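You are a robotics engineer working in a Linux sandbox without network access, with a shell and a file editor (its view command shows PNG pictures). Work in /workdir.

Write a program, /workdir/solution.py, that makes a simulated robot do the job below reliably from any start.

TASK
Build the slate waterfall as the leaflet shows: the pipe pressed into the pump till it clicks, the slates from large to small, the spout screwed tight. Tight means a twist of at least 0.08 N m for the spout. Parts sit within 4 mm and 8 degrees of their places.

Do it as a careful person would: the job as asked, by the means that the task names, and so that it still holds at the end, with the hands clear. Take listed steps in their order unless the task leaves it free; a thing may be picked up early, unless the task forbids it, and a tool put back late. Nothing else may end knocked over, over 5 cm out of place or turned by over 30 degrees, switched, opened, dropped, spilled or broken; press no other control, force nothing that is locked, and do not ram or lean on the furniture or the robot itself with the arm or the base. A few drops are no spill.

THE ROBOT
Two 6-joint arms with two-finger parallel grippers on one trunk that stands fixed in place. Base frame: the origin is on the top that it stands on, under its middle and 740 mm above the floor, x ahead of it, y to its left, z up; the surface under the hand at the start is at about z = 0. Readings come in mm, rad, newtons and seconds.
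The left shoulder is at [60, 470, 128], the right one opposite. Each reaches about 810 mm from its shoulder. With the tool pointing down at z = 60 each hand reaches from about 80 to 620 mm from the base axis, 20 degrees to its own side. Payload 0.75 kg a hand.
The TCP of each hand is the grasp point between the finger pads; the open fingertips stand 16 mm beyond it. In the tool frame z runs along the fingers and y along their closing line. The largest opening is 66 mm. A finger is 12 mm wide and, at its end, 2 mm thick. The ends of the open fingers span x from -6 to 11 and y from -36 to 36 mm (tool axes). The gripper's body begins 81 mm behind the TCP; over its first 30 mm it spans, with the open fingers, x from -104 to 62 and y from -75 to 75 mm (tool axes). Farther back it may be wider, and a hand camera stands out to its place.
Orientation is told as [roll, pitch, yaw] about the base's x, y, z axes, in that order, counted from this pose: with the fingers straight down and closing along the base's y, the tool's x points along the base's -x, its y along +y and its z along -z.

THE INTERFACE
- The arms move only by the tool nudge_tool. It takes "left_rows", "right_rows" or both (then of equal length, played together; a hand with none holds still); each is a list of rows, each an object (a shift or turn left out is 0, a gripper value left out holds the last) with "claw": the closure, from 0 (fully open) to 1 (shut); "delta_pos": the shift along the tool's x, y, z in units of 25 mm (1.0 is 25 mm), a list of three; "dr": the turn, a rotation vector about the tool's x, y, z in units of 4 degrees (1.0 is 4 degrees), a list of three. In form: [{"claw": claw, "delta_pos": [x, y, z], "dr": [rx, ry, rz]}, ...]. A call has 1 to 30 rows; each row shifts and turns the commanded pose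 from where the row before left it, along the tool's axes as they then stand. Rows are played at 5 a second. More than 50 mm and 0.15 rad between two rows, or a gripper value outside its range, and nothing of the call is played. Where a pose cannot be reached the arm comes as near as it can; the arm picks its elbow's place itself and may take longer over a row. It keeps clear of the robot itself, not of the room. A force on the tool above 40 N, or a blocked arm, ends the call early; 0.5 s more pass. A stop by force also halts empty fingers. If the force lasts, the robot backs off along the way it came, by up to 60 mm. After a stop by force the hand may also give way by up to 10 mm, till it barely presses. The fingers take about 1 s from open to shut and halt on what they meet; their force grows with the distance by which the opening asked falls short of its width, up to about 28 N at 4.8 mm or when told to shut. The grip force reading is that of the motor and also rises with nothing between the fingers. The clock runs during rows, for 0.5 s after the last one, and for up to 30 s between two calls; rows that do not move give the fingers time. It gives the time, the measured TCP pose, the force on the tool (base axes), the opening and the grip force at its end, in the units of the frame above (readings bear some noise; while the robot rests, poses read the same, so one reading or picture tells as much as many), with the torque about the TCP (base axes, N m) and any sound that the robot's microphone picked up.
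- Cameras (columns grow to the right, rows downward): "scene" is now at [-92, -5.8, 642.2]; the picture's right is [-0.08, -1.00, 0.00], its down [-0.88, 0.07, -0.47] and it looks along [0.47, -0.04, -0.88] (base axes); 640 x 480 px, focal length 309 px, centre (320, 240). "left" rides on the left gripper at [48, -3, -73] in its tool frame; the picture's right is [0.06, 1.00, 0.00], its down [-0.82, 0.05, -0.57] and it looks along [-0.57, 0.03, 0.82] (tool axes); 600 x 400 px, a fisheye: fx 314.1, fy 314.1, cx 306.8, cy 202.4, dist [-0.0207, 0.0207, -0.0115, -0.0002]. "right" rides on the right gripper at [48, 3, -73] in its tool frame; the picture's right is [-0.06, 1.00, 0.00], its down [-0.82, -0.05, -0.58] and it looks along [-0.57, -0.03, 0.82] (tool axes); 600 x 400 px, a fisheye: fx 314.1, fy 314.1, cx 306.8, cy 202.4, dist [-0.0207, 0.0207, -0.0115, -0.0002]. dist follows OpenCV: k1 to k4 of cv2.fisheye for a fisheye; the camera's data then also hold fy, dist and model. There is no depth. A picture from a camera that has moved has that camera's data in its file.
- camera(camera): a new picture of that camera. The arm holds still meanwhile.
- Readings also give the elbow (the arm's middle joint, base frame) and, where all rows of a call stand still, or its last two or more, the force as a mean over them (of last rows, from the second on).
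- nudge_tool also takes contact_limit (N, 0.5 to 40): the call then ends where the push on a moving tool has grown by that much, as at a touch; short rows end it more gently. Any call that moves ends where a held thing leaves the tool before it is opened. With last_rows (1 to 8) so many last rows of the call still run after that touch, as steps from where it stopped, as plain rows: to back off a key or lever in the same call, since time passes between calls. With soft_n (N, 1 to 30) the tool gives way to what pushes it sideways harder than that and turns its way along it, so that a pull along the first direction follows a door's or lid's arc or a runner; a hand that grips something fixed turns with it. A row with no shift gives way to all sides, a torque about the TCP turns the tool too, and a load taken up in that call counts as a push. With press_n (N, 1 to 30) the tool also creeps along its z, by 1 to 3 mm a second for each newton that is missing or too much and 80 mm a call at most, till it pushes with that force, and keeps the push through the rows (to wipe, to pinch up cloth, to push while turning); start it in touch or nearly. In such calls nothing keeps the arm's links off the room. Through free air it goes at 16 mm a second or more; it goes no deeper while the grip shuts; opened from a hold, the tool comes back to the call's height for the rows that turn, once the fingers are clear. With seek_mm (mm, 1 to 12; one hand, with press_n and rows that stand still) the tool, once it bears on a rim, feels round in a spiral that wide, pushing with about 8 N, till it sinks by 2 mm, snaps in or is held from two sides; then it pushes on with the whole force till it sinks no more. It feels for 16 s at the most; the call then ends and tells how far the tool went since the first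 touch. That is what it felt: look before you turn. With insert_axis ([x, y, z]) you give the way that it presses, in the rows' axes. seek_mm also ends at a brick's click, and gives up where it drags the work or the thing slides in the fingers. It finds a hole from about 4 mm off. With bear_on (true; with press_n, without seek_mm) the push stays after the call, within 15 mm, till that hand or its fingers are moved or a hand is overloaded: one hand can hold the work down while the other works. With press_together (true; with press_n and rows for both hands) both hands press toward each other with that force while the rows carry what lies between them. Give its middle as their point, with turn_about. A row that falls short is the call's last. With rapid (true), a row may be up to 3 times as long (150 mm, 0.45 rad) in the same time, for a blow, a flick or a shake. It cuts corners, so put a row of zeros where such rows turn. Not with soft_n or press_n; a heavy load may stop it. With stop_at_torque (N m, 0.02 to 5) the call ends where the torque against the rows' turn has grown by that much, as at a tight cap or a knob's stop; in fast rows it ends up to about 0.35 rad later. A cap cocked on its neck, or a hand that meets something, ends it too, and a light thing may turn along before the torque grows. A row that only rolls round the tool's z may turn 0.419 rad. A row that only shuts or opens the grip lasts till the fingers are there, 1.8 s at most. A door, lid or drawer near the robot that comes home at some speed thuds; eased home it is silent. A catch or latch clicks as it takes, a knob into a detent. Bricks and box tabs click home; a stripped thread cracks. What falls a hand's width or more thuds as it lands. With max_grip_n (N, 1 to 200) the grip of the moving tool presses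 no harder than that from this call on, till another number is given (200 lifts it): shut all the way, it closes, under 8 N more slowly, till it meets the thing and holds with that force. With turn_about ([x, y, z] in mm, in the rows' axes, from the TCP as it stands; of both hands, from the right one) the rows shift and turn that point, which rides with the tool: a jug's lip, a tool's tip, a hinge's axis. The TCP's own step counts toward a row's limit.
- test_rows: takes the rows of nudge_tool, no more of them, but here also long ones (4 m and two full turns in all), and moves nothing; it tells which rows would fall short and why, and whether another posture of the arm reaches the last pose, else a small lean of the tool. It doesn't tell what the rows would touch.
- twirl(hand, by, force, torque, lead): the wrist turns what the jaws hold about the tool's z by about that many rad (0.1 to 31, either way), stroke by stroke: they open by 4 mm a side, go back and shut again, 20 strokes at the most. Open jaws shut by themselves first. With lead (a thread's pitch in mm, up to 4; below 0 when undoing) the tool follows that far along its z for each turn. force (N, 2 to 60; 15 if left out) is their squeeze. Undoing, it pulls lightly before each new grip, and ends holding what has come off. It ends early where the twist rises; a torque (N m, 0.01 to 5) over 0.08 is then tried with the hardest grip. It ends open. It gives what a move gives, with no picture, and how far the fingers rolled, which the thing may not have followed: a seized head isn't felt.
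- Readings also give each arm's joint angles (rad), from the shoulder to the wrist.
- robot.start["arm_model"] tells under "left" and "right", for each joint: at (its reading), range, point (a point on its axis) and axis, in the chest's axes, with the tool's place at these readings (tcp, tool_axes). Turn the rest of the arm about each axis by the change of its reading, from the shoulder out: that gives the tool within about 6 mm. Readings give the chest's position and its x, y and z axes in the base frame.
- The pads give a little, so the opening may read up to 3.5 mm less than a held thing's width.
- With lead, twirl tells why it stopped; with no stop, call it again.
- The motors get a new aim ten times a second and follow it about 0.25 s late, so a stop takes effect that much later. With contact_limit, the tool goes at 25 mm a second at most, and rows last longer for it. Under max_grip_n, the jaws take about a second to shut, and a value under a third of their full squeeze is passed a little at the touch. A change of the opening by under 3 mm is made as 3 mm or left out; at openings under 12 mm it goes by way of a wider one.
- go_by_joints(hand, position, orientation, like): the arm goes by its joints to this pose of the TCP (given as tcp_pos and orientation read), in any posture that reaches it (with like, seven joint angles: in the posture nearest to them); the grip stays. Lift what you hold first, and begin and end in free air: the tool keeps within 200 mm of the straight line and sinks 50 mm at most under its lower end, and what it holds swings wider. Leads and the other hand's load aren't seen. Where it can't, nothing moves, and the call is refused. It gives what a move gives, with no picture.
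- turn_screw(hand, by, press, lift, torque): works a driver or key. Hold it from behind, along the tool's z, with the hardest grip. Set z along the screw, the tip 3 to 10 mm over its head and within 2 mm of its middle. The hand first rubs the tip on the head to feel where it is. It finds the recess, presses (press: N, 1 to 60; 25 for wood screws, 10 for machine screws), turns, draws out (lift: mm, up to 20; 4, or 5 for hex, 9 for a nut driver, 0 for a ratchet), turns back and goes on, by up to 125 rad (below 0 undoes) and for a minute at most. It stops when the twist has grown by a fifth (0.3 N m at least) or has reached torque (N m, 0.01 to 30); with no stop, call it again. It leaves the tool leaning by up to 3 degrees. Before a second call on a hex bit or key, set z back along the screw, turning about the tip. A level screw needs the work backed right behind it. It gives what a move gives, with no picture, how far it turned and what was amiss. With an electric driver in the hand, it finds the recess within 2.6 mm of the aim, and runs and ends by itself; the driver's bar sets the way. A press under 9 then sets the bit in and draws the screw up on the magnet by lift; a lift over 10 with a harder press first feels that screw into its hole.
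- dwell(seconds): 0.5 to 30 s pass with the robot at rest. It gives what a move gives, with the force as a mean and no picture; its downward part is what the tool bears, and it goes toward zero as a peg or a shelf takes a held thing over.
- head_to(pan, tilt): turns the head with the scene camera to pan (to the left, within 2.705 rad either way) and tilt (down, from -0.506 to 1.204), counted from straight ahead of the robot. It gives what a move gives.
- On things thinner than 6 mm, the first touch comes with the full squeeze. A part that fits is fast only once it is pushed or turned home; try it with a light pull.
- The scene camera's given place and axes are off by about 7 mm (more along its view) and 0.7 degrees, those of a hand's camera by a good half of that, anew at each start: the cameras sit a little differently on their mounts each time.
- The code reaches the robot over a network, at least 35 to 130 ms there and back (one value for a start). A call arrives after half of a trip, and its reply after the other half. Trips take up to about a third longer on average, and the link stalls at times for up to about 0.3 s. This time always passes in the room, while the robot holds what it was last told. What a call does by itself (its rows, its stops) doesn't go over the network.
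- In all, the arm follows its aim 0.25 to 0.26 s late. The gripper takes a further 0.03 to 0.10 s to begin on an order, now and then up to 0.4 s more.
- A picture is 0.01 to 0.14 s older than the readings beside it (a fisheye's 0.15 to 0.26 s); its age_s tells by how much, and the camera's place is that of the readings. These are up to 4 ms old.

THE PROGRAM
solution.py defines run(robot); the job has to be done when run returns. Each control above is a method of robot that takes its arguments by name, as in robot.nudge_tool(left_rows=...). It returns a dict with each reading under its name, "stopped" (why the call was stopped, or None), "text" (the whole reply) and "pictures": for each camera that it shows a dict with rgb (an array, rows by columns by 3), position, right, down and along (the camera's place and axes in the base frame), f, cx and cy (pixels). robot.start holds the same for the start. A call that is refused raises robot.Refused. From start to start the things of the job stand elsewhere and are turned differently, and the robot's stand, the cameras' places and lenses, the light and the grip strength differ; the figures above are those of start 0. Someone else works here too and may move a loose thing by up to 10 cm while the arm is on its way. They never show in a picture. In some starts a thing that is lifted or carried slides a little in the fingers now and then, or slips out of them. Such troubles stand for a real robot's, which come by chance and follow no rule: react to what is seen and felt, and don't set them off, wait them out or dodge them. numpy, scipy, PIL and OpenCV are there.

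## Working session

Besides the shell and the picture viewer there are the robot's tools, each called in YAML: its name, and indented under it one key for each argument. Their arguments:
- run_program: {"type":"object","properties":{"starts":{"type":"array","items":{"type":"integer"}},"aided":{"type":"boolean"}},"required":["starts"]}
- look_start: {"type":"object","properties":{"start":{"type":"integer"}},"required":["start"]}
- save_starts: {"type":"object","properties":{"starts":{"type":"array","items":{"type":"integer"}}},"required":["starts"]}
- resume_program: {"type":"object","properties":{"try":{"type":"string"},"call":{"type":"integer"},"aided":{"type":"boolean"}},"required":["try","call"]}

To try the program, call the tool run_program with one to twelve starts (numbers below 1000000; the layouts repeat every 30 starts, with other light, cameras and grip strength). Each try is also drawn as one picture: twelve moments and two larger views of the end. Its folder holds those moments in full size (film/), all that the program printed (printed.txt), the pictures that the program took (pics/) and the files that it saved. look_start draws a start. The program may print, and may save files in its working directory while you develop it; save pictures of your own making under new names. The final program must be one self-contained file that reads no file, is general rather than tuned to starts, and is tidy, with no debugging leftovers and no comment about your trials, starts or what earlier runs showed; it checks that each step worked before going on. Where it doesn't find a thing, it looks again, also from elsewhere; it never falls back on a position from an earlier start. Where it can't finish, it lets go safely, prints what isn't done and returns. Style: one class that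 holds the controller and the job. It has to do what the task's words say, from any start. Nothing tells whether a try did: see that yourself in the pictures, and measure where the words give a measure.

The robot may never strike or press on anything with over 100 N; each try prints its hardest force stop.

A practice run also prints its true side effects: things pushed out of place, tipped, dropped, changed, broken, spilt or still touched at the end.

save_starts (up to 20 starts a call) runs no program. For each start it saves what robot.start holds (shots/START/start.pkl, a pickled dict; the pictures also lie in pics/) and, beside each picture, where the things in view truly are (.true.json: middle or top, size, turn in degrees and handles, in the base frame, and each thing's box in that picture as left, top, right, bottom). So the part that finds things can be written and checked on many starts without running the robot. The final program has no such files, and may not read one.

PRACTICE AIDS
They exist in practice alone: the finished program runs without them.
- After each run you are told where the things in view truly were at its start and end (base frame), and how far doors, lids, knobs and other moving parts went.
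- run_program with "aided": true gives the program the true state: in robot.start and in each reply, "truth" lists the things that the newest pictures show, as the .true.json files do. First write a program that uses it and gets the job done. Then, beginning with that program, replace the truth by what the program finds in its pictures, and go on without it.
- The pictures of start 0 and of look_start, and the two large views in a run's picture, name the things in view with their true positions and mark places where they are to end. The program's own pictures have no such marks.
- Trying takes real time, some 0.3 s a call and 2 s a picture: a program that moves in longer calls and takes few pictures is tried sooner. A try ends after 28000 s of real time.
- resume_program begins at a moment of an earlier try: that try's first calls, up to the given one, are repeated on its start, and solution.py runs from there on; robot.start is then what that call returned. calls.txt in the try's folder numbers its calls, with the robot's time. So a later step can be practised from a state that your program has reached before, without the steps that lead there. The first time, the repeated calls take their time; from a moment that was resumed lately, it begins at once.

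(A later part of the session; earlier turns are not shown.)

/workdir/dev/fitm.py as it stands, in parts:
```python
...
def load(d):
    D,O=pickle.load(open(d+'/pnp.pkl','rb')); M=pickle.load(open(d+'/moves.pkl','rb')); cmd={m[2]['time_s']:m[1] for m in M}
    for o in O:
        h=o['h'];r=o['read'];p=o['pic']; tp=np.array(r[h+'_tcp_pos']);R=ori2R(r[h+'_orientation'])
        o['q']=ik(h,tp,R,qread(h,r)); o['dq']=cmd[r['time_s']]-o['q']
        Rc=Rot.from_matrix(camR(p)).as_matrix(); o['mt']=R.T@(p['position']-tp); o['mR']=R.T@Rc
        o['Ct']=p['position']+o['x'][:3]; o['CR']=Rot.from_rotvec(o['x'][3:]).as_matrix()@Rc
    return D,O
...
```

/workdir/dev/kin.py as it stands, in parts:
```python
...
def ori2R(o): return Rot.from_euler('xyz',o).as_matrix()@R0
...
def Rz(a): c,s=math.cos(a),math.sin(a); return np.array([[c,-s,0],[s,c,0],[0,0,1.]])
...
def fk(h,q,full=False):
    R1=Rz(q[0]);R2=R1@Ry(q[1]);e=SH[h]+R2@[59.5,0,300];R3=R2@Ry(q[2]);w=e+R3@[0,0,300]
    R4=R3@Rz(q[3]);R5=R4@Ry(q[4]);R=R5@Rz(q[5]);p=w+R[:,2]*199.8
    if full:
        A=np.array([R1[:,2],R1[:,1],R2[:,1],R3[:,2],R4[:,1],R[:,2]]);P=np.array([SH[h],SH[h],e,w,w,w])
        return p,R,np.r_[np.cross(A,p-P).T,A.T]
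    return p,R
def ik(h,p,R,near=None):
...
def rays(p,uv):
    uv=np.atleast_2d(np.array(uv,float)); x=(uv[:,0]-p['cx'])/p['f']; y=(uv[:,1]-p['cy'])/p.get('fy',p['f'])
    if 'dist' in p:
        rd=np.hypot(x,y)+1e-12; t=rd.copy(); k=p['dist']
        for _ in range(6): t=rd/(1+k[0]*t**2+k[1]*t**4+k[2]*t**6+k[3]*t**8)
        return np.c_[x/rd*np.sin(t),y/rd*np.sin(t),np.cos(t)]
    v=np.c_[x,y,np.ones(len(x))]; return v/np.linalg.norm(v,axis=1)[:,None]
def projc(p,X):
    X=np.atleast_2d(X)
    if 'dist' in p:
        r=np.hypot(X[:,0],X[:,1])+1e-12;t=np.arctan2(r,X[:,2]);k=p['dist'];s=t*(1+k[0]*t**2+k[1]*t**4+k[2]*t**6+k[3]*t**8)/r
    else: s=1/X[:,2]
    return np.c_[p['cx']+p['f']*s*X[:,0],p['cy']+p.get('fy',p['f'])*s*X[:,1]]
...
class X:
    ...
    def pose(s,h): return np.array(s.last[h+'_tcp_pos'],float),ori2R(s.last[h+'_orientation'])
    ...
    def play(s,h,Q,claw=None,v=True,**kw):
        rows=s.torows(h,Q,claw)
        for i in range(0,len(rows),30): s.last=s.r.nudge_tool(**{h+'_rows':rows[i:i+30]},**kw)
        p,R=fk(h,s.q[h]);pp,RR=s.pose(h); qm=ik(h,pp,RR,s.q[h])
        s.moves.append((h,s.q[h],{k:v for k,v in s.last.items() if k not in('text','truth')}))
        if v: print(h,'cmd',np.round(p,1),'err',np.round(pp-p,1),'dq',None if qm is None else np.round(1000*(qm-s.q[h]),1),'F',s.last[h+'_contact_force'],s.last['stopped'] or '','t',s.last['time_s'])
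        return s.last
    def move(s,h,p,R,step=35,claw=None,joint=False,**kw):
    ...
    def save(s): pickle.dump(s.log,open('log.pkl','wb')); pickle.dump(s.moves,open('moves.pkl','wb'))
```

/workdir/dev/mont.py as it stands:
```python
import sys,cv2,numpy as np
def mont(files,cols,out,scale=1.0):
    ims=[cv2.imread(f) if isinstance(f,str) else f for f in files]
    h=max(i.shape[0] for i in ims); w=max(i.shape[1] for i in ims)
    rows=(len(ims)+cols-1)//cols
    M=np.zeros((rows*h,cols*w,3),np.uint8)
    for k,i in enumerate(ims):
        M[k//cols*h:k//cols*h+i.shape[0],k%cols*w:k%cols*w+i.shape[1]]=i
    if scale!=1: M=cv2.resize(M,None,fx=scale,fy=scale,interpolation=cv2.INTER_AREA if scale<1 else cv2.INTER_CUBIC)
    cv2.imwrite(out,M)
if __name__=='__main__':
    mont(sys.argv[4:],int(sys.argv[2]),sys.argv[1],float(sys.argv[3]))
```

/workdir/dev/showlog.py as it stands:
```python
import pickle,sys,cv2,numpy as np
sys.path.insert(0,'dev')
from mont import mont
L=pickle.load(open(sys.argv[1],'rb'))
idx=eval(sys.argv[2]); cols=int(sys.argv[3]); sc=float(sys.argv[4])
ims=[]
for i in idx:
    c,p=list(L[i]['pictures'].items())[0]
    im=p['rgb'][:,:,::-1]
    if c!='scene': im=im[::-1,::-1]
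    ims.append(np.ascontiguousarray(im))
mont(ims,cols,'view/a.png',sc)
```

```bash
cd /workdir; python3 dev/showlog.py runs/007_start0/log.pkl "[1,2,4,5,6,7,8,9,10,11,12,13,14,15,16]" 3 1; cat > dev/t4.py <<'E'
import sys; sys.path.insert(0,'dev')
from kin import *
np.set_printoptions(precision=1,suppress=True,linewidth=190)
M=pickle.load(open('runs/007_start0/moves.pkl','rb'))
L=pickle.load(open('runs/007_start0/log.pkl','rb'));print(len(L),[t for l in L for t in l['truth'] if t['name']=='spout'][:1])
R=[m for m in M if m[0]=='right'][-82:]
for blk in (R[:41],R[41:]):
  q0=blk[0][1]; print(q0)
  for i,(h,q,r) in enumerate(blk):
    qm=ik(h,r[h+'_tcp_pos'],ori2R(r[h+'_orientation']),q); J=fk(h,qm,True)[2]
    if i%2==0 or i>25: print(round(1000*(q-q0)[0]),1000*(qm-q0),'tau',np.round(J.T@np.r_[np.array(r[h+'_contact_force'])/1000,r[h+'_moment']],2).tolist())
E
python3 dev/t4.py
```

```text
18 []
[ 1.2  0.1  1.8 -0.   0.8  0.1]
0 [  3.5  15.2  -2.2 -14.4  -0.1  12.5] tau [-0.07, 0.0, -1.37, -0.12, -0.83, -0.06]
5 [  5.8  12.7   5.4 -13.7   2.8  18.8] tau [0.05, 0.25, -0.45, -0.06, -0.41, -0.06]
15 [14.9 12.1 15.8 -0.5 10.2 22.9] tau [-0.27, -0.59, -1.21, -0.16, -0.65, -0.04]
25 [21.6 18.  25.4 14.3 18.5 30.8] tau [-0.27, -0.71, -0.74, -0.15, -0.22, -0.06]
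35 [28.4 27.7 35.3 27.8 28.6 35.7] tau [-0.33, -0.57, -0.02, -0.06, 0.15, 0.06]
35 [34.  31.2 42.4 30.2 33.6 40. ] tau [0.04, 0.33, 1.02, 0.11, 0.5, 0.07]
25 [34.4 31.  37.3 17.8 27.3 34.1] tau [0.36, 0.48, 1.12, 0.1, 0.59, -0.0]
15 [22.9 31.7 23.   7.5 17.8 23. ] tau [0.63, 1.19, 1.24, 0.25, 0.46, 0.06]
5 [13.7 20.  15.5 -3.7  6.8 10.5] tau [0.53, 1.37, 1.24, 0.22, 0.36, -0.01]
-5 [  7.6   9.4   7.6 -18.6  -3.9  11. ] tau [0.23, 1.38, 1.03, 0.13, 0.26, 0.01]
-15 [ -6.1   2.8 -10.8 -24.5  -9.9  -2. ] tau [-0.14, 1.06, 0.64, -0.01, 0.05, 0.04]
-25 [-11.8  -9.4 -16.9 -37.1 -19.8 -12.3] tau [-0.1, 0.95, 0.52, -0.04, 0.08, -0.04]
-35 [-24.6 -22.9 -23.3 -42.2 -32.4 -21.1] tau [0.35, 1.07, 0.72, 0.2, 0.15, 0.07]
-40 [-25.7 -26.8 -28.9 -55.9 -40.  -22. ] tau [0.14, 0.82, 0.31, 0.14, 0.01, 0.08]
-40 [-25.9 -26.9 -29.5 -55.7 -39.3 -22.4] tau [0.18, 0.85, 0.27, 0.13, -0.03, 0.05]
-40 [-25.1 -26.2 -30.4 -57.7 -38.9 -18.6] tau [-0.19, 1.22, 0.54, 0.0, 0.03, 0.03]
-40 [-25.2 -26.9 -29.8 -57.8 -40.8 -18.5] tau [0.02, 1.22, 0.52, 0.07, 0.01, 0.03]
0 [-4.9 -2.9 -8.2 -7.5 -2.5 -5.8] tau [0.1, -0.37, -0.3, -0.1, -0.1, -0.1]
0 [-3.9 -2.7 -6.4 -9.  -1.5 -0.2] tau [-0.29, -1.02, -1.09, -0.23, -0.38, -0.11]
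0 [-3.8 -2.  -7.2 -8.8  0.6 -0.3] tau [-0.36, -0.95, -0.74, -0.22, -0.17, -0.09]
40 [37.6 28.1 39.6 26.  33.9 38.4] tau [-0.14, -0.58, -0.18, -0.21, 0.05, -0.11]
40 [36.8 32.2 39.1 28.9 38.1 38.8] tau [0.47, -0.45, 0.02, 0.05, 0.12, -0.1]
38 [37.3 33.1 39.3 31.2 41.7 39.9] tau [0.11, 0.17, 0.31, 0.03, 0.22, -0.01]
42 [37.1 37.7 39.9 31.8 39.4 42.2] tau [-0.73, -0.24, 0.42, -0.25, 0.32, -0.01]
43 [39.4 40.8 39.1 31.  44.  47.1] tau [-0.01, -0.04, 0.2, -0.0, 0.1, -0.03]
44 [43.  40.5 39.5 29.5 43.9 51.5] tau [0.11, -0.75, -0.83, 0.04, -0.26, -0.0]
45 [43.8 41.1 40.6 30.6 45.  55.5] tau [-0.69, -0.57, -0.29, -0.26, -0.01, -0.02]
46 [44.2 41.9 41.9 30.8 44.8 55.8] tau [-0.48, -0.38, 0.0, -0.22, 0.14, -0.07]
[ 0.6 -0.4  2.3 -0.   1.2  0.6]
0 [ 17.3  -2.1   6.    5.9 -15.8   8.1] tau [0.16, -0.16, -1.25, 0.13, -0.75, -0.01]
5 [17.4 -1.4  7.2  8.7 -6.3 14.2] tau [0.15, -0.43, -0.49, 0.07, -0.03, -0.03]
15 [15.7  3.9 16.3 22.4  7.9 12.4] tau [-0.15, -0.41, -0.77, -0.16, -0.2, -0.03]
25 [24.8 10.1 27.7 29.4 15.  25.6] tau [0.03, -0.44, -0.45, -0.07, -0.01, -0.07]
35 [33.5 18.5 36.3 39.1 25.9 33. ] tau [-0.38, -0.55, -1.0, -0.49, -0.29, -0.09]
35 [41.3 29.3 37.8 39.3 33.2 41.9] tau [-0.17, -0.03, -0.24, -0.1, -0.08, 0.03]
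25 [35.1 26.4 34.1 31.  27.7 29.1] tau [0.2, 0.53, 0.94, 0.26, 0.24, 0.05]
15 [20.6 17.4 28.1 22.9 12.4 12.5] tau [0.14, 0.63, 0.71, 0.14, -0.01, 0.04]
5 [14.6  6.9 19.2 10.2  1.2 12.7] tau [0.11, 0.69, 0.94, 0.17, 0.13, 0.05]
-5 [ 4.3  0.6  6.3  0.9 -7.5 -0.1] tau [0.09, 0.54, 0.68, 0.13, 0.04, 0.02]
-15 [ -5.  -14.1  -0.4 -11.4 -20.  -11. ] tau [0.3, 0.48, 0.94, 0.28, 0.31, 0.0]
-25 [-21.7 -25.3  -8.2 -14.4 -31.8 -23.2] tau [0.35, 0.25, 0.25, 0.43, 0.02, 0.09]
-35 [-24.5 -38.6 -19.8 -27.4 -40.2 -27.2] tau [0.16, 0.34, 0.43, 0.24, 0.06, 0.04]
-40 [-28.9 -38.8 -27.5 -31.2 -43.9 -33.5] tau [0.17, 0.62, 0.9, 0.21, 0.18, 0.05]
-40 [-28.7 -38.5 -28.1 -31.2 -43.6 -33.3] tau [0.05, 0.45, 0.74, 0.17, 0.2, 0.09]
-40 [-29.  -38.4 -28.9 -31.2 -43.  -33.6] tau [0.29, 0.39, 0.75, 0.33, 0.26, 0.06]
-40 [-29.9 -40.1 -27.7 -30.3 -45.2 -35. ] tau [0.18, 0.34, 0.52, 0.24, 0.14, 0.06]
0 [  2.8 -11.8  -1.8   2.9  -8.2   3.6] tau [0.11, -0.36, -0.47, 0.07, -0.04, 0.01]
0 [ 3.  -9.1 -1.5  5.1 -4.2  3.1] tau [-0.22, -0.29, -0.49, -0.22, -0.16, -0.04]
0 [ 2.7 -8.7 -1.5  5.7 -3.8  2.6] tau [-0.11, 0.1, 0.17, -0.16, -0.04, -0.06]
40 [42.5 23.8 41.4 44.2 29.5 40.6] tau [-0.11, -0.35, -0.5, -0.16, -0.09, -0.03]
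40 [42.1 23.3 44.  46.7 30.7 40.1] tau [-0.23, -0.3, -0.41, -0.28, -0.06, -0.04]
38 [44.8 31.  44.4 46.  29.4 44.6] tau [-0.02, 0.01, 0.35, -0.09, 0.15, -0.04]
42 [44.2 36.1 43.2 46.  31.7 47.7] tau [-0.12, -0.01, 0.49, -0.19, 0.27, -0.03]
43 [49.4 35.3 44.2 45.8 31.8 52.9] tau [-0.12, -0.43, -1.09, -0.1, -0.45, -0.04]
44 [48.  35.7 45.5 46.9 31.8 51. ] tau [-0.14, -0.49, -1.06, -0.09, -0.21, 0.01]
45 [47.9 37.8 45.6 47.  33.3 50.7] tau [-0.17, -0.32, -0.28, -0.16, -0.02, -0.01]
46 [52.3 37.2 47.8 48.8 33.1 54.4] tau [-0.06, -0.37, -0.57, -0.03, -0.01, 0.03]
```

View /workdir/view/a.png

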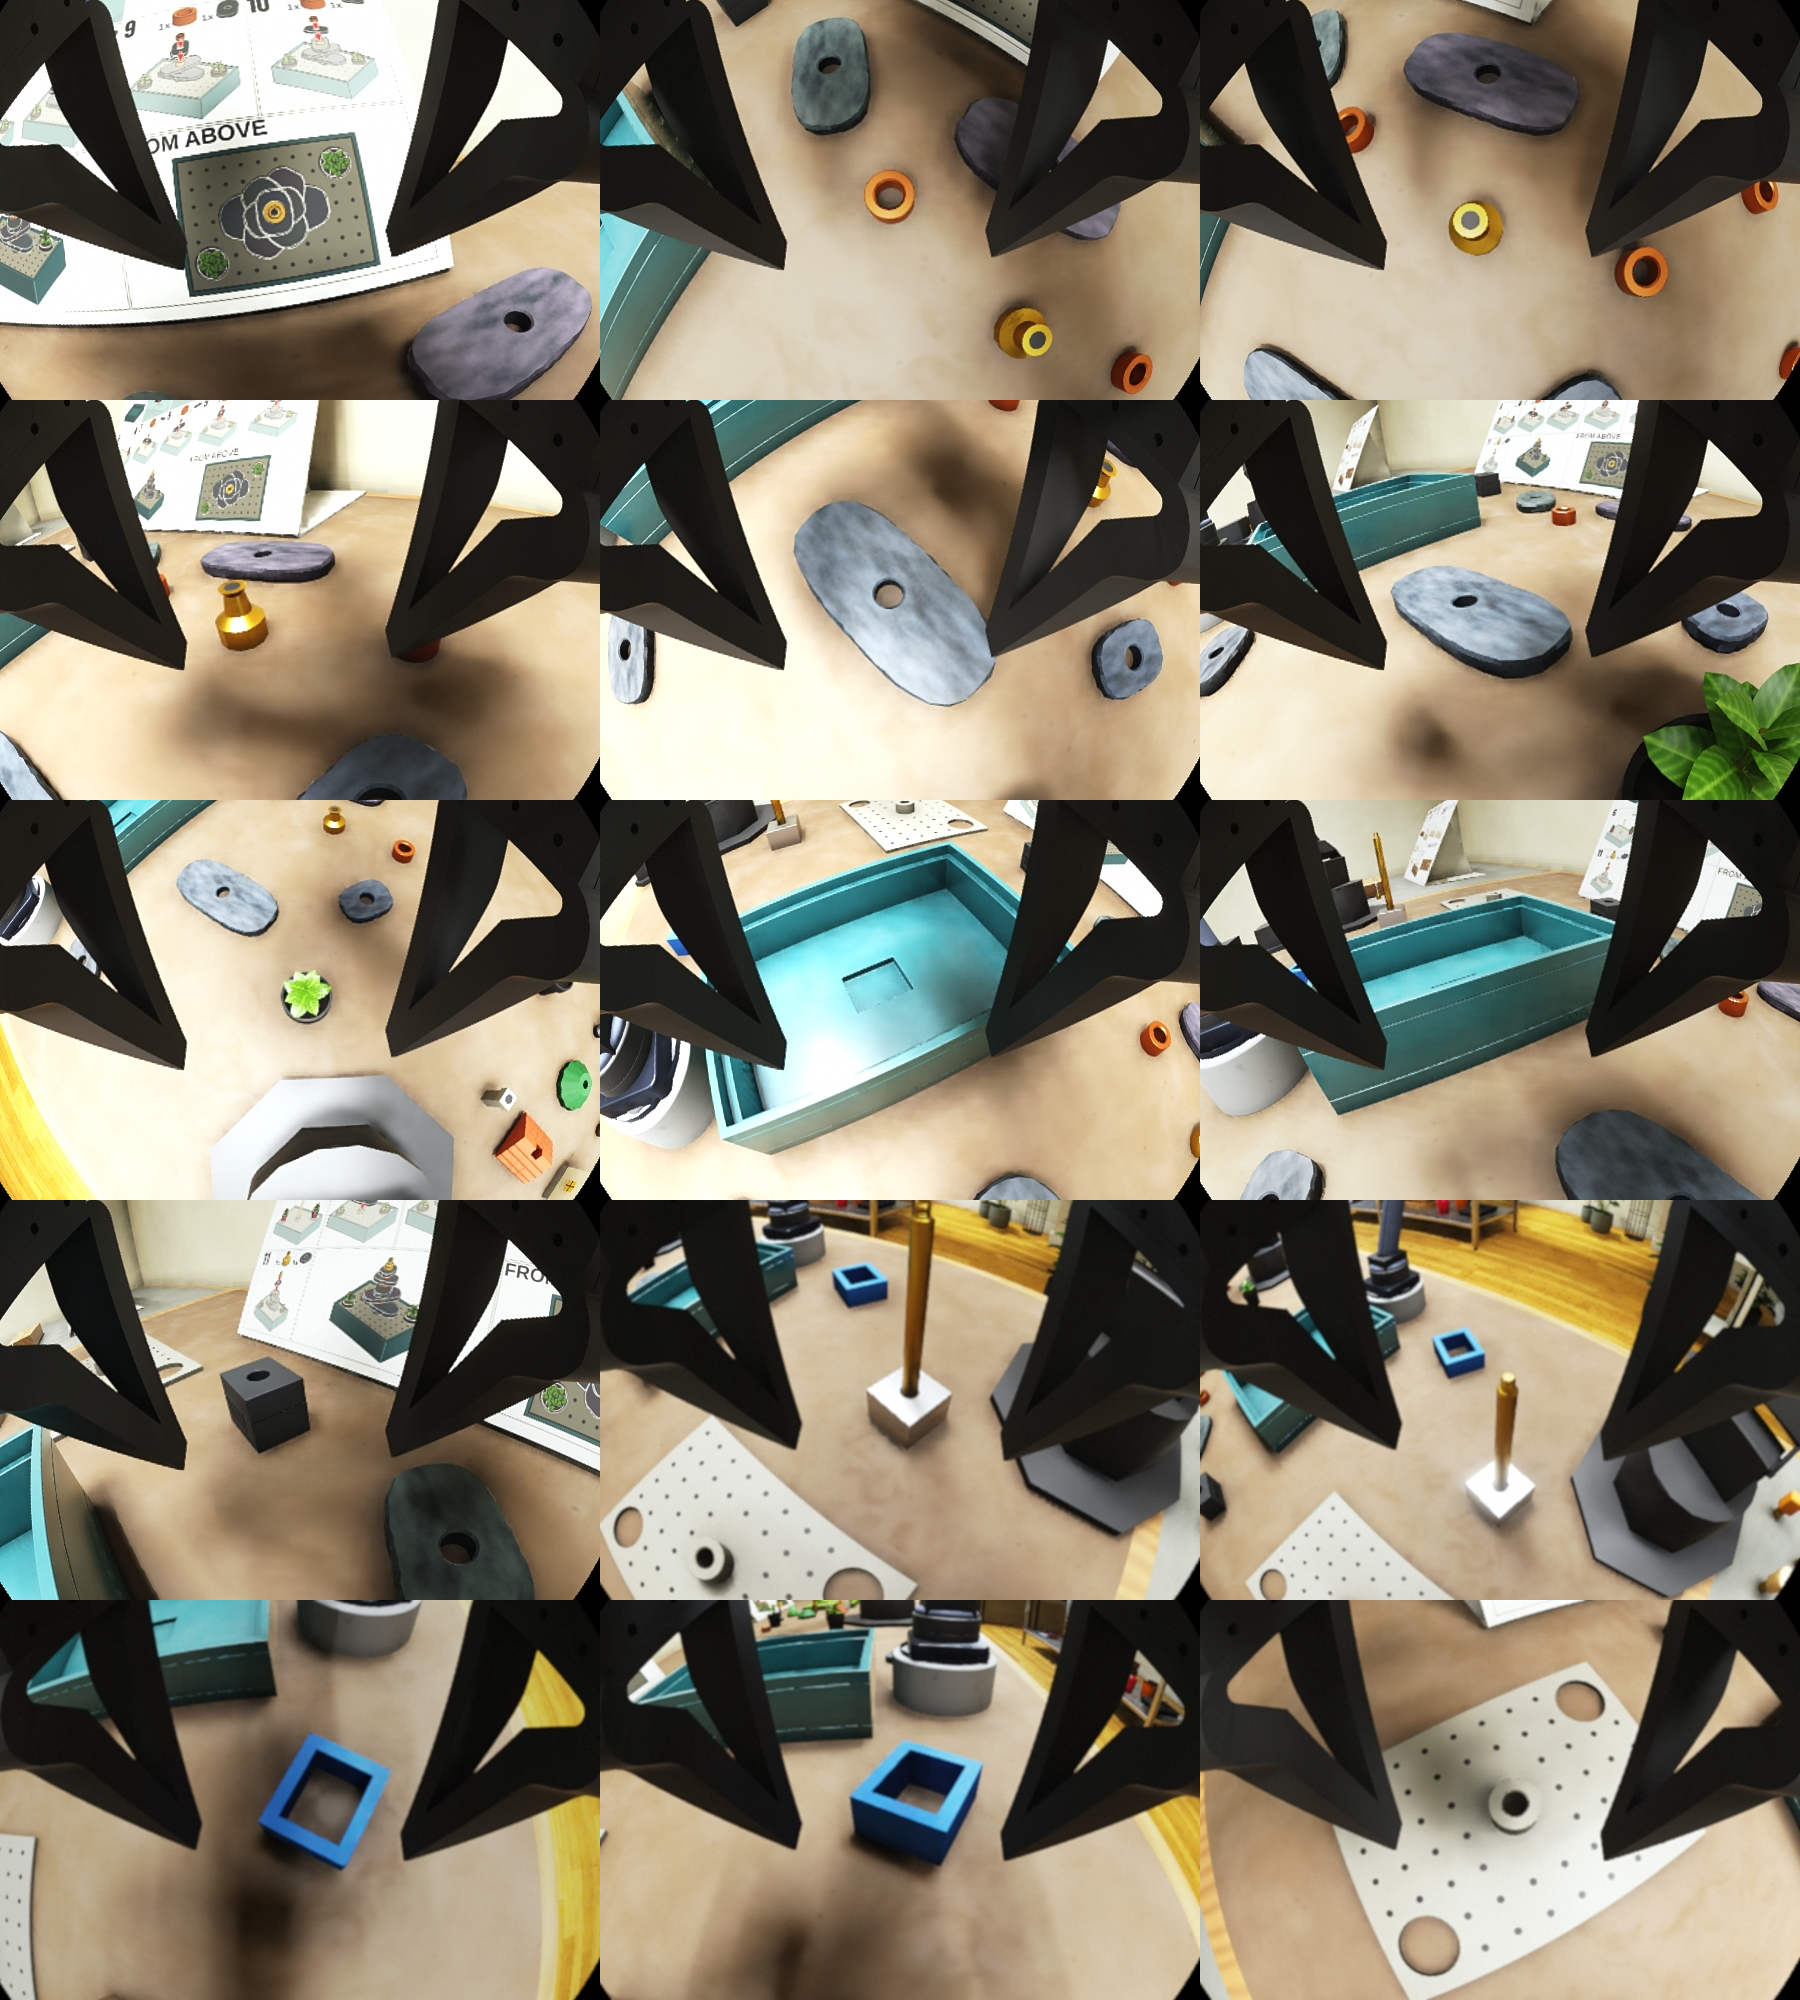

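```bash
cd /workdir; cat > dev/t5.py <<'E'
import sys; sys.path.insert(0,'dev')
from kin import *
L=pickle.load(open('runs/007_start0/log.pkl','rb'))
p=L[1]['pictures']['right']
uv=np.array([(172,160),(357,132),(380,263),(191,296)],float); uv=np.c_[599-uv[:,0],399-uv[:,1]]
r=rays(p,uv); r=r[:,:2]/r[:,2:]
H=cv2.getPerspectiveTransform(np.float32([(-110,80),(110,80),(110,-80),(-110,-80)]),np.float32(r))
S=5;u,v=np.meshgrid(np.arange(-120,120,1/S),np.arange(-90,90,1/S))
X=np.c_[u.ravel(),-v.ravel(),np.ones(u.size)]@H.T
m=projc(p,X).reshape(*u.shape,2).astype(np.float32)
im=cv2.remap(p['rgb'][:,:,::-1],m[...,0],m[...,1],cv2.INTER_CUBIC)
im2=im.copy()
t=np.linspace(0,2*np.pi,200)
for (a,b),an,c in zip(((62,28),(53,26),(44,24),(35,22),(26,20)),(0,55,115,30,90),((0,0,255),(0,255,0),(255,0,0),(0,255,255),(255,0,255))):
    P=np.c_[a*np.sign(np.cos(t))*abs(np.cos(t))**.8,b*np.sign(np.sin(t))*abs(np.sin(t))**.8]@Rz(math.radians(an))[:2,:2].T
    cv2.polylines(im2,[np.int32(np.c_[(P[:,0]+120)*S,(90-P[:,1])*S])],True,c,1)
cv2.imwrite('view/a.png',np.hstack([im[100:800,200:1000],im2[100:800,200:1000]]))
E
python3 dev/t5.py
cat dev/kin.py > solution.py; cat >> solution.py <<'E'
def run(robot):
    np.set_printoptions(precision=1,suppress=True,linewidth=190)
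    x=X(robot); h='right'
    x.move('left',[250,380,280],ori2R([0,0,0]),v=False)
    P=np.array([250,-50,200.]);R=Rz(1.1)@ori2R([0,-0.45,0])
    x.move(h,P,R,v=False)
    def e(): 
        p,RR=x.pose(h); return np.r_[p-P,np.degrees(Rot.from_matrix(RR@R.T).as_rotvec())]
    def show(tag,E): print(tag,'\n',np.array(E).T)
    E=[]
    for i in range(20): x.play(h,[x.q[h]],v=False); E.append(e())
    show('zero rows',E);E=[]
    for i in range(8): x.last=robot.dwell(seconds=1); E.append(e())
    show('dwell',E);E=[]
    for i in range(10): x.play(h,[x.q[h]]*10,v=False); E.append(e())
    show('10 zero rows',E)
    for g in (0.6,1.0):
        x.move(h,P+[30,-40,40],R,v=False); x.move(h,P,R,v=False); qd=x.q[h].copy();E=[e()]
        for i in range(20):
            qm=ik(h,*x.pose(h),qd); x.play(h,[x.q[h]+g*(qd-qm)],v=False); E.append(e())
        show('servo %s'%g,E)
    for kw in ({},{'contact_limit':10},{'press_n':3},{'soft_n':3}):
        x.move(h,P,R,v=False);E=[e()]
        for i in range(8):
            p,RR=fk(h,x.q[h]); x.move(h,p-[0,0,6],RR,v=False,**kw); E.append(e())
        show('down %s'%kw,E); print(x.last['text'][:300] if kw else '')
        x.q[h]=ik(h,*x.pose(h),x.q[h])
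    x.save()
E
```

```text
(no output)
```

View /workdir/view/a.png

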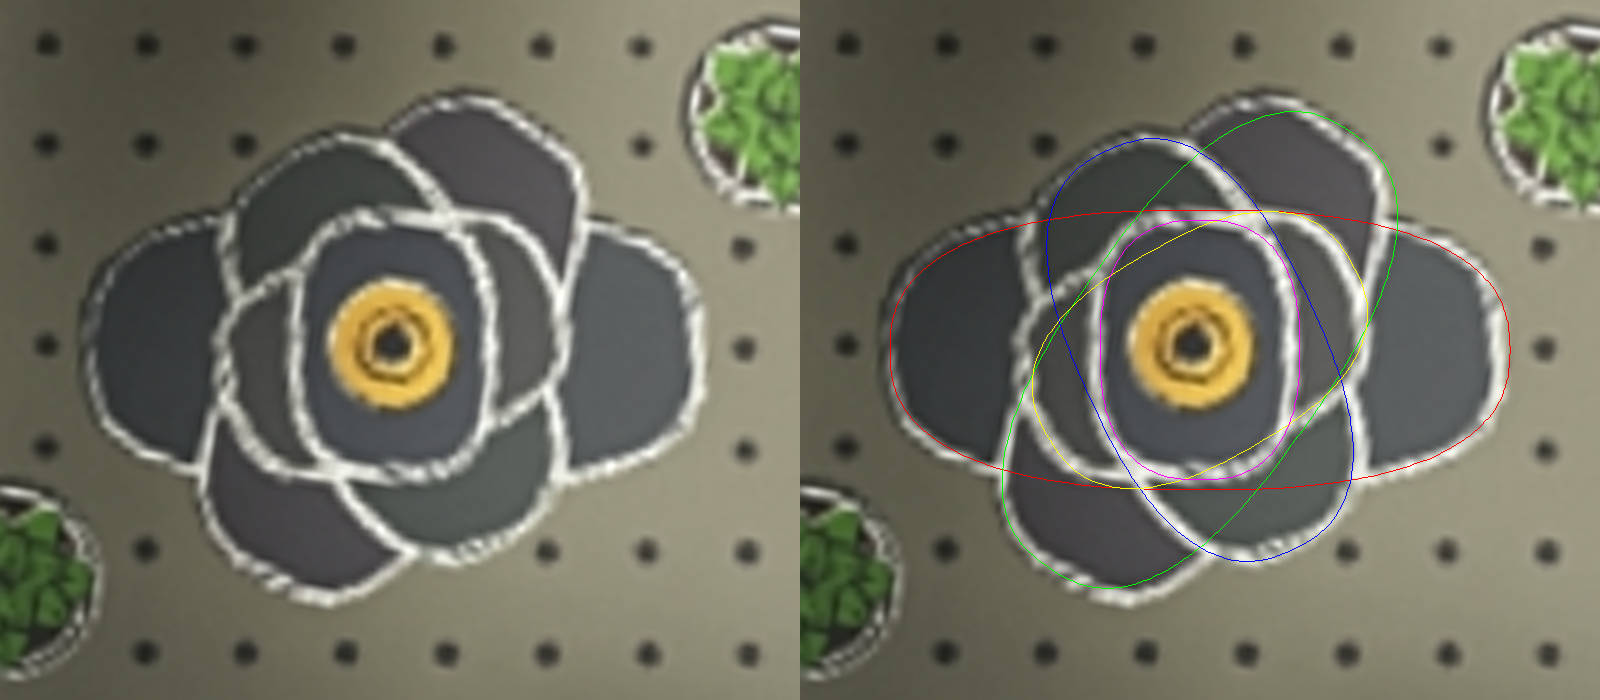

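run_program:
  starts: [0]

```text
start 0: the program ran to its end; ended at 121 s after 120 calls; force stops 0; side effects: none; picture: runs/008_start0/film.png
truly, at the start (base frame, mm): waterfall basin middle [178.0, 9.0, 28.0], turned 2.0 degrees; cordless pump middle [396.0, 75.0, 17.0], turned -100.0 degrees; filter jacket middle [35.0, 168.0, 13.0], turned -119.0 degrees; basin deck middle [334.0, 295.0, 11.0], turned -90.0 degrees; largest slate middle [189.0, -203.0, 5.0], turned -84.0 degrees; spacer middle [347.0, -129.0, 7.0], turned -92.0 degrees; large slate middle [414.0, -182.0, 5.0], turned -84.0 degrees; spacer middle [355.0, -453.0, 7.0], turned 47.0 degrees; middle slate middle [386.0, -47.0, 5.0], turned 47.0 degrees; spacer middle [357.0, -303.0, 7.0], turned -123.0 degrees; small slate middle [31.0, -131.0, 5.0], turned -117.0 degrees; spacer middle [438.0, -363.0, 7.0], turned -86.0 degrees; smallest slate middle [276.0, -313.0, 5.0], turned 160.0 degrees; plant cup middle [161.0, -342.0, 33.0], turned -166.0 degrees; plant cup middle [349.0, -509.0, 33.0], turned -8.0 degrees; riser pipe middle [158.0, 322.0, 84.0], turned -101.0 degrees
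truly, at the end (base frame, mm): waterfall basin middle [178.0, 9.0, 28.0], turned 2.0 degrees; cordless pump middle [396.0, 75.0, 17.0], turned -100.0 degrees; filter jacket middle [35.0, 168.0, 13.0], turned -119.0 degrees; basin deck middle [334.0, 295.0, 11.0], turned -90.0 degrees; largest slate middle [189.0, -203.0, 5.0], turned -84.0 degrees; spacer middle [347.0, -129.0, 7.0], turned -92.0 degrees; large slate middle [414.0, -182.0, 5.0], turned -84.0 degrees; spacer middle [355.0, -453.0, 7.0], turned 47.0 degrees; middle slate middle [386.0, -47.0, 5.0], turned 47.0 degrees; spacer middle [357.0, -303.0, 7.0], turned -123.0 degrees; small slate middle [31.0, -131.0, 5.0], turned -117.0 degrees; spacer middle [438.0, -363.0, 7.0], turned -86.0 degrees; smallest slate middle [276.0, -313.0, 5.0], turned 160.0 degrees; plant cup middle [161.0, -342.0, 33.0], turned -166.0 degrees; plant cup middle [349.0, -509.0, 33.0], turned -8.0 degrees; riser pipe middle [158.0, 322.0, 84.0], turned -101.0 degrees
1 -0.1  0.1  0.5  0.2 -0.1 -0.2]
 [-0.  -0.   0.1  0.1  0.  -0.  -0.3  0.   0.  -0.1 -0.2 -0.2  0.   0.1  0.   0.   0.   0.1  0.   0.1  0.2]]
down {} 
 [[  0.3   0.7   0.5   0.8   0.8   0.9   0.9   0.9   1.2]
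 [ -1.1  -0.5  -0.9  -1.   -0.7  -0.6  -0.2   0.    0.1]
 [  1.3  -1.2  -6.7 -12.3 -18.2 -24.  -30.5 -35.7 -42.1]
 [ -0.2   0.1   0.1   0.2   0.2   0.1   0.2   0.1   0.1]
 [ -0.3  -0.5  -0.5  -0.5  -0.5  -0.5  -0.5  -0.5  -0.5]
 [ -0.2  -0.2  -0.2  -0.3  -0.3  -0.3  -0.3  -0.3  -0.3]]

down {'contact_limit': 10} 
 [[ -1.7  -0.8  -0.6  -0.8  -1.   -0.6  -0.6  -0.9  -1. ]
 [ -2.1   0.1   0.4   0.   -0.2   0.3   0.1   0.   -0.5]
 [-15.4 -14.  -17.2 -22.5 -25.7 -30.3 -36.7 -42.2 -48. ]
 [ -1.5  -0.9  -0.5  -0.3  -0.1   0.1   0.1   0.1   0.2]
 [  0.6   0.3   0.1   0.   -0.   -0.1  -0.1  -0.1  -0.1]
 [  0.2   0.2   0.2   0.2   0.2   0.2   0.2   0.3   0.4]]
time_s: 106.5
left_tcp_pos: [245.9, 378.7, 280.4]
left_orientation: [-0.012, -0.004, 0.0]
left_contact_force: [-0.2, -1.9, 0.3]
left_moment: [-0.01, 0.01, 0.03]
left_grip_width: 66.0
left_grip_force: 0.0
left_joint angles: [0.447, -0.49, 0.0, 1.862, 0.01, 1.761, 0.447]
left_elbow: [-20.2, 508.1, 420
down {'press_n': 3} 
 [[ -1.7  -0.4  -0.3   0.    0.    0.7   1.    1.    1.6]
 [ -0.8   1.2   1.6   2.1   2.4   2.9   3.6   3.5   4.7]
 [-15.3 -13.8 -18.  -21.5 -27.8 -35.5 -42.  -49.8 -56.4]
 [ -1.4  -0.7  -0.3   0.1   0.1   0.1   0.2   0.1   0.1]
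 [  0.8   0.6   0.4   0.2   0.2   0.2   0.2   0.2   0.2]
 [  0.1   0.    0.1   0.1   0.1   0.1   0.1   0.1   0.1]]
time_s: 113.5
left_tcp_pos: [245.9, 378.7, 280.4]
left_orientation: [-0.012, -0.004, 0.0]
left_contact_force: [-0.5, -1.2, 0.7]
left_moment: [-0.03, -0.01, 0.02]
left_grip_width: 66.0
left_grip_force: 0.1
left_joint angles: [0.447, -0.49, 0.0, 1.862, 0.01, 1.761, 0.447]
left_elbow: [-20.2, 508.1, 42
down {'soft_n': 3} 
 [[ -0.3   0.6   0.8   0.5   0.7   0.8   0.7   1.    1. ]
 [ -2.2  -0.1  -0.2  -0.8  -0.5  -0.9  -0.8  -0.6  -0.7]
 [-14.9 -13.5 -17.5 -22.  -24.8 -29.7 -35.2 -41.5 -47.9]
 [ -1.7  -1.   -0.7  -0.6  -0.3  -0.1  -0.1  -0.1  -0.1]
 [  0.7   0.4   0.2   0.2   0.   -0.   -0.   -0.   -0. ]
 [ -0.1  -0.   -0.1  -0.   -0.1  -0.1  -0.1  -0.1  -0.1]]
time_s: 120.5
left_tcp_pos: [245.9, 378.7, 280.4]
left_orientation: [-0.012, -0.005, 0.0]
left_contact_force: [0.4, -0.1, -0.2]
left_moment: [0.03, 0.01, 0.02]
left_grip_width: 66.0
left_grip_force: 0.1
left_joint angles: [0.447, -0.49, 0.0, 1.862, 0.01, 1.761, 0.447]
left_elbow: [-20.2, 508.1, 420.
```

```bash
cd /workdir; head -36 runs/008_start0/printed.txt | cut -c1-140; python3 - <<'E'
import pickle,numpy as np
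M=pickle.load(open('runs/008_start0/moves.pkl','rb'))
print([m[2]['time_s'] for m in M[:8]])
print(np.array([m[2]['right_contact_force'] for m in M[2:22]]).T)
E
```

```text
zero rows 
 [[ 2.   1.9  2.1  2.   1.9  1.9  1.6  1.5  1.5  1.4  1.4  1.3  1.3  1.2  1.2  1.1  1.1  1.   1.   0.9]
 [-0.5 -0.5 -0.5 -0.5 -0.5 -0.5 -0.5 -0.6 -0.6 -0.6 -0.6 -0.7 -0.7 -0.7 -0.7 -0.7 -0.7 -0.5 -0.4 -0.4]
 [ 4.7  4.5  4.5  4.3  4.1  4.   3.9  3.8  3.6  3.5  3.4  3.2  3.1  3.   2.9  2.8  2.7  2.3  2.2  2.1]
 [ 0.1  0.1  0.  -0.1 -0.1 -0.1 -0.1 -0.1 -0.2 -0.2 -0.2 -0.2 -0.2 -0.2 -0.2 -0.2 -0.2 -0.2 -0.2 -0.2]
 [-0.3 -0.3 -0.4 -0.4 -0.4 -0.4 -0.4 -0.4 -0.3 -0.3 -0.3 -0.3 -0.3 -0.3 -0.3 -0.3 -0.3 -0.3 -0.3 -0.3]
 [-0.6 -0.6 -0.7 -0.7 -0.6 -0.6 -0.6 -0.6 -0.6 -0.6 -0.6 -0.6 -0.6 -0.6 -0.6 -0.5 -0.5 -0.5 -0.5 -0.5]]
dwell 
 [[ 0.9  0.8  0.8  0.7  0.7  0.6  0.6  0.5]
 [-0.4 -0.4 -0.3 -0.3 -0.3 -0.2 -0.2 -0.3]
 [ 2.   1.8  1.6  1.4  1.3  1.2  1.1  1.2]
 [-0.2 -0.2 -0.3 -0.3 -0.3 -0.3 -0.3 -0.3]
 [-0.3 -0.3 -0.2 -0.2 -0.2 -0.2 -0.2 -0.2]
 [-0.5 -0.5 -0.5 -0.5 -0.4 -0.4 -0.4 -0.4]]
10 zero rows 
 [[ 0.4  0.4  0.3  0.2  0.1  0.   0.  -0.1 -0.1 -0.2]
 [-0.3 -0.2 -0.2 -0.2 -0.3 -0.3 -0.3 -0.2 -0.2 -0.2]
 [ 1.1  0.9  0.8  0.7  0.4  0.3  0.2  0.2  0.1  0. ]
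 [-0.3 -0.3 -0.4 -0.4 -0.4 -0.4 -0.4 -0.4 -0.4 -0.4]
 [-0.2 -0.2 -0.2 -0.2 -0.2 -0.2 -0.2 -0.2 -0.2 -0.2]
 [-0.4 -0.4 -0.4 -0.3 -0.3 -0.3 -0.3 -0.3 -0.3 -0.3]]
servo 0.6 
 [[ 1.6  2.3  1.2  0.4  0.3  0.1 -1.5 -0.6 -0.9 -1.1 -0.7 -0.6 -0.6  1.1 -0.6 -1.1 -1.1  0.8  1.1 -0.5 -0.5]
 [-1.3 -0.4 -1.  -0.3 -0.3 -0.3  0.9  0.3 -0.2 -1.1 -0.6 -0.2 -0.1 -0.4  1.6  0.2 -0.1  0.9  0.7  0.8  0.8]
 [ 4.1  0.8  0.2  0.2  0.  -0.1  0.  -0.7 -1.1 -1.6 -1.3 -1.3 -1.2 -0.7 -0.3 -0.8 -0.8 -0.1  0.  -0.1  0. ]
 [ 0.3  0.1 -0.2  0.   0.   0.   0.2 -0.  -0.3 -0.3 -0.3 -0.1 -0.1 -0.3  0.3 -0.2 -0.2  0.1  0.1  0.1  0.1]
 [-0.5 -0.3 -0.2  0.   0.   0.   0.2 -0.1  0.   0.4  0.3  0.2  0.2 -0.4  0.   0.2  0.2 -0.2 -0.3  0.1  0.1]
 [-0.1 -0.2 -0.2 -0.2 -0.2 -0.2  0.4  0.4  0.4 -0.  -0.1 -0.1 -0.1 -0.3  0.1  0.2  0.2  0.  -0.1 -0.3 -0.3]]
servo 1.0 
 [[-0.4 -1.4 -1.   0.5  1.   0.6  0.3 -0.3  1.1  1.3  1.3 -0.4  0.6  0.5  0.3  0.2 -1.4 -2.6 -1.8 -1.1 -0.9]
 [-0.7  0.9  0.7  0.2 -0.2 -1.6 -2.2  0.1  0.4  0.8  0.9  1.  -0.4 -0.4  0.2  0.1  0.4 -0.5  0.1 -0.5 -0.3]
 [ 5.2 -0.1 -0.3 -1.5 -2.7 -3.4 -3.4  0.5  0.9  1.2  0.6  0.2 -0.5 -0.5 -0.6 -0.5 -0.2 -0.2  0.4  0.8  1.2]
 [ 0.1  0.   0.  -0.  -0.  -0.5 -0.6 -0.  -0.   0.2  0.3  0.3 -0.2 -0.2 -0.  -0.   0.2 -0.1  0.1 -0.1 -0.1]
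 [-0.5  0.1  0.1 -0.  -0.1  0.1  0.2  0.3 -0.1 -0.2 -0.2  0.3 -0.1 -0.1 -0.1 -0.1  0.1  0.5  0.2 -0.1 -0.2]
 [-0.  -0.   0.1  0.1  0.  -0.  -0.3  0.   0.  -0.1 -0.2 -0.2  0.   0.1  0.   0.   0.   0.1  0.   0.1  0.2]]
down {} 
[2.4, 4.9, 5.9, 6.6, 7.4, 8.1, 8.9, 9.7]
[[ 0.   1.1 -0.2  0.3  0.1 -0.4 -0.1  0.5  0.2 -0.5 -0.7  0.3 -0.1 -0.4
   0.5  0.3 -0.7  0.1 -0.1  0.2]
 [-0.7 -0.2  0.   0.7  0.7 -0.8 -0.2  0.1 -0.5 -0.7  0.2 -0.2 -0.5 -0.2
  -0.2 -0.4 -0.1  0.2 -0.2  0. ]
 [ 1.8  1.2  2.1  2.   1.9  0.8  0.7  1.6  1.2  2.3  1.7  0.4  1.2  0.2
   0.7  1.4  0.9  1.5  1.4  0.4]]
```

```bash
cd /workdir; python3 - <<'E'
import sys; sys.path.insert(0,'dev')
from kin import *
np.set_printoptions(precision=1,suppress=True,linewidth=190)
M=pickle.load(open('runs/008_start0/moves.pkl','rb'))
q0=M[1][1];h='right';t=0;P,R=fk(h,q0)
for i in list(range(33,54))+list(range(76,86)):
    _,q,r=M[i]; qm=ik(h,r[h+'_tcp_pos'],ori2R(r[h+'_orientation']),q); J=fk(h,qm,True)[2]
    print(round(r['time_s']-t,1),'cmd',1000*(q-q0),'meas',1000*(qm-q0),'cp',fk(h,q)[0]-P,'mp',r[h+'_tcp_pos']-P); t=r['time_s']
E
```

```text
60.1 cmd [ 0.  0.  0. -0.  0.  0.] meas [-2.7 -8.4 -0.6 -4.6  0.2 -0.9] cp [ 0. -0. -0.] mp [ 1.6 -1.3  4.1]
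0.7 cmd [ 1.6  5.   0.3  2.8 -0.1  0.5] meas [-2.8 -0.5 -0.9 -5.9 -2.3  2.6] cp [-1.   0.8 -2.5] mp [ 2.3 -0.4  0.8]
0.8 cmd [ 3.3  5.3  0.9  6.3  1.2 -1. ] meas [-0.9 -0.7 -0.  -6.5  2.2  4.6] cp [-2.4  1.  -2.9] mp [ 1.2 -1.   0.2]
0.7 cmd [ 3.8  5.8  0.9 10.2 -0.  -3.8] meas [-0.4 -0.4 -0.2 -1.9  0.7  4.3] cp [-3.1  1.6 -3. ] mp [ 0.4 -0.3  0.2]
0.8 cmd [ 4.1  6.   1.  11.4 -0.5 -6.3] meas [-0.1 -0.4  0.5 -2.   0.   4.6] cp [-3.3  1.8 -3.2] mp [ 0.3 -0.3 -0. ]
0.7 cmd [ 4.1  6.3  0.7 12.6 -0.5 -9.1] meas [ 0.4 -0.6  1.2 -2.3 -0.4  5.2] cp [-3.5  1.9 -3.2] mp [ 0.1 -0.3 -0.1]
0.8 cmd [  3.9   6.7  -0.   13.9  -0.2 -12.3] meas [ 0.9 -0.6  1.4  8.  -3.2 -8.2] cp [-3.6  2.1 -3.1] mp [-1.5  0.9 -0. ]
0.7 cmd [ 3.4  7.  -0.8  9.1  1.7 -7.3] meas [ 1.   0.4  1.9  1.2 -2.3 -6.9] cp [-2.7  1.6 -3.1] mp [-0.6  0.3 -0.7]
0.8 cmd [ 2.8  6.8 -2.   8.4  3.1 -3.2] meas [ 1.1  1.4  0.5  1.5  3.  -7.1] cp [-2.3  1.4 -2.7] mp [-0.9 -0.2 -1.1]
0.7 cmd [ 2.1  5.9 -2.2  7.5  1.2  1.1] meas [-0.4  0.3  2.7  4.6  4.8 -1. ] cp [-1.8  1.5 -2. ] mp [-1.1 -1.1 -1.6]
0.8 cmd [ 2.4  5.8 -3.9  4.7 -1.6  1.7] meas [0.3 1.7 0.2 1.8 5.  1.1] cp [-1.1  2.2 -1.1] mp [-0.7 -0.6 -1.3]
0.8 cmd [ 2.2  4.8 -4.   3.7 -4.6  1. ] meas [ 0.6  0.8  2.5  1.3 -0.4  1.7] cp [-0.7  2.6 -0.3] mp [-0.6 -0.2 -1.3]
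0.7 cmd [ 1.9  4.3 -5.5  2.9 -4.4  0. ] meas [0.7 1.1 1.8 1.2 0.  1.8] cp [-0.3  2.7  0.5] mp [-0.6 -0.1 -1.2]
0.8 cmd [ 1.5  3.6 -6.5  2.2 -4.4 -1.1] meas [  1.9   1.5   0.2 -12.3   0.1   9.5] cp [0.  2.7 1.2] mp [ 1.1 -0.4 -0.7]
0.7 cmd [ 0.3  2.7 -6.6  9.6 -4.5 -6.8] meas [ 1.5  1.8 -0.1  3.  -5.9 -1.3] cp [-0.6  3.   1.7] mp [-0.6  1.6 -0.3]
0.8 cmd [-0.5  1.6 -6.6  7.8 -0.9 -6. ] meas [ 1.   2.1 -1.5  3.8  4.1 -3.9] cp [-0.3  2.   1.8] mp [-1.1  0.2 -0.8]
0.7 cmd [-1.1  0.3 -5.7  5.5 -3.4 -3.7] meas [ 0.7  1.3 -0.3  4.   3.9 -4.3] cp [0.4 1.9 2.3] mp [-1.1 -0.1 -0.8]
0.9 cmd [-1.6 -0.4 -5.5  3.1 -5.7 -1.1] meas [ 0.3  1.7 -0.6 -3.1 -4.9  0.2] cp [1.1 1.9 2.8] mp [ 0.8  0.9 -0.1]
0.7 cmd [-1.7 -1.4 -5.1  4.9 -2.8 -1.2] meas [ 0.8  1.5 -0.8 -6.8 -4.4  4.6] cp [0.6 1.4 2.9] mp [ 1.1  0.7 -0. ]
0.8 cmd [-2.2 -2.4 -4.7  9.  -0.2 -4. ] meas [ 1.9  1.8 -1.9 -0.5  0.1  7.4] cp [-0.1  1.   2.9] mp [-0.5  0.8 -0.1]
0.7 cmd [-3.3 -3.4 -3.5  9.3 -0.2 -8.4] meas [ 1.9  1.7 -2.2 -0.5  0.5  7.4] cp [0.2 0.5 2.9] mp [-0.5  0.8 -0. ]
18.0 cmd [ 0.  0.  0. -0.  0.  0.] meas [ 1.8 -3.2 -0.3 -9.3  4.1  6.7] cp [ 0.  0. -0.] mp [ 0.3 -1.1  1.3]
0.7 cmd [  0.    3.1  16.4  -0.4 -19.4   0.7] meas [  1.6  -3.    9.5 -10.  -12.    7.4] cp [-0.  0. -6.] mp [ 0.7 -0.5 -1.2]
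0.8 cmd [  0.    6.5  32.3  -0.8 -38.8   1.4] meas [  1.7  -1.5  26.3 -10.6 -30.2   8.3] cp [ -0.  -0. -12.] mp [ 0.5 -0.9 -6.7]
0.7 cmd [  0.   10.4  47.8  -1.3 -58.2   2.2] meas [  1.4   1.4  41.9 -12.1 -49.6  11.4] cp [ -0.  -0. -18.] mp [  0.8  -1.  -12.3]
0.8 cmd [  0.   14.5  63.   -1.7 -77.5   2.9] meas [  1.7   6.2  55.9 -12.9 -68.4  12.8] cp [ -0.  -0. -24.] mp [  0.8  -0.7 -18.2]
0.7 cmd [  0.   19.1  77.7  -2.2 -96.7   3.7] meas [  1.5  11.7  68.1 -13.2 -84.1  13.4] cp [ -0.  -0. -30.] mp [  0.9  -0.6 -24. ]
0.8 cmd [   0.    24.    92.    -2.8 -116.     4.6] meas [   2.    16.9   84.4  -14.5 -107.5   15.3] cp [ -0.  -0. -36.] mp [  0.9  -0.2 -30.5]
0.7 cmd [   0.    29.3  105.9   -3.3 -135.2    5.4] meas [   2.1   22.8   94.1  -14.9 -121.1   16.3] cp [ -0.   0. -42.] mp [  0.9   0.  -35.7]
0.8 cmd [   0.    35.   119.4   -3.9 -154.3    6.3] meas [   1.5   29.1  108.1  -15.4 -141.4   16.7] cp [ -0.   0. -48.] mp [  1.2   0.1 -42.1]
1.0 cmd [ 0.  0.  0. -0.  0.  0.] meas [  1.6  15.1  24.9  -0.5 -12.   -1.8] cp [0. 0. 0.] mp [ -1.7  -2.1 -15.4]
```

```bash
cd /workdir; cat dev/kin.py > solution.py; cat >> solution.py <<'E'
def run(robot):
    np.set_printoptions(precision=1,suppress=True,linewidth=190)
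    x=X(robot); h='right'
    x.move('left',[250,380,280],ori2R([0,0,0]),v=False)
    P=np.array([280,-130,150.]);R=Rz(1.0)@ori2R([0,-0.3,0])
    x.move(h,P,R,v=False)
    def e(): 
        p,RR=x.pose(h); return np.r_[p-P,1000*(Rot.from_matrix(RR@R.T).as_rotvec())]
    def show(tag,E): print(tag,'\n',np.array(E).T)
    def raw(d,dr=(0,0,0),**kw):
        x.last=robot.nudge_tool(right_rows=[{'delta_pos':list(R.T@d/25),'dr':list(dr)}],**kw)
    E=[]
    for i in range(25): raw(np.zeros(3),(0,0,0.002/math.radians(4))); E.append(e())
    show('roll 2 mrad',E);E=[]
    raw(np.zeros(3),(0,0,-0.05/math.radians(4)))
    for g in (0.7,1.0):
      for k in range(2):
        raw(np.array([20,-30,25.])*(1-2*k));raw(-np.array([20,-30,25.])*(1-2*k));E=[e()]
        for i in range(12): raw(-g*e()[:3]); E.append(e())
        show('servo %s'%g,np.array(E)[:,:3])
    print(robot.test_rows(right_rows=[{'delta_pos':[0,0,0]}])['text'])
    print(robot.test_rows(right_rows=[{'delta_pos':[0,0,30]}])['text'])
    x.q[h]=ik(h,*x.pose(h),x.q[h]); x.move(h,[280,-130,40],R,v=False)
    def rep(tag): print(tag,x.last[h+'_tcp_pos'],x.last[h+'_contact_force'],x.last['stopped'],x.last['time_s'],[l for l in x.last['text'].split('\n') if not l.startswith(('left','right_','chest','head','time','right j'))])
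    x.last=robot.nudge_tool(right_rows=[{'delta_pos':list(R.T@[0,0,-4]/25)}]*12,contact_limit=4); rep('cl4')
    for i in range(3): raw(np.zeros(3)); rep('zero')
    for i in range(5): raw(np.array([0,0,-2.])); rep('down2')
    for i in range(3): raw(np.array([0,0,10.])); rep('up10')
    x.last=robot.nudge_tool(right_rows=[{}]*10,press_n=5,insert_axis=list(R.T@[0,0,-1.])); rep('press')
    for i in range(2): raw(np.zeros(3)); rep('zero')
    for i in range(3): raw(np.array([0,0,10.])); rep('up10')
    x.last=robot.nudge_tool(right_rows=[{}]*3,press_n=5,seek_mm=4,insert_axis=list(R.T@[0,0,-1.])); rep('seek')
    for i in range(2): raw(np.zeros(3)); rep('zero')
    for i in range(3): raw(np.array([0,0,10.])); rep('up10')
E
```

```text
(no output)
```

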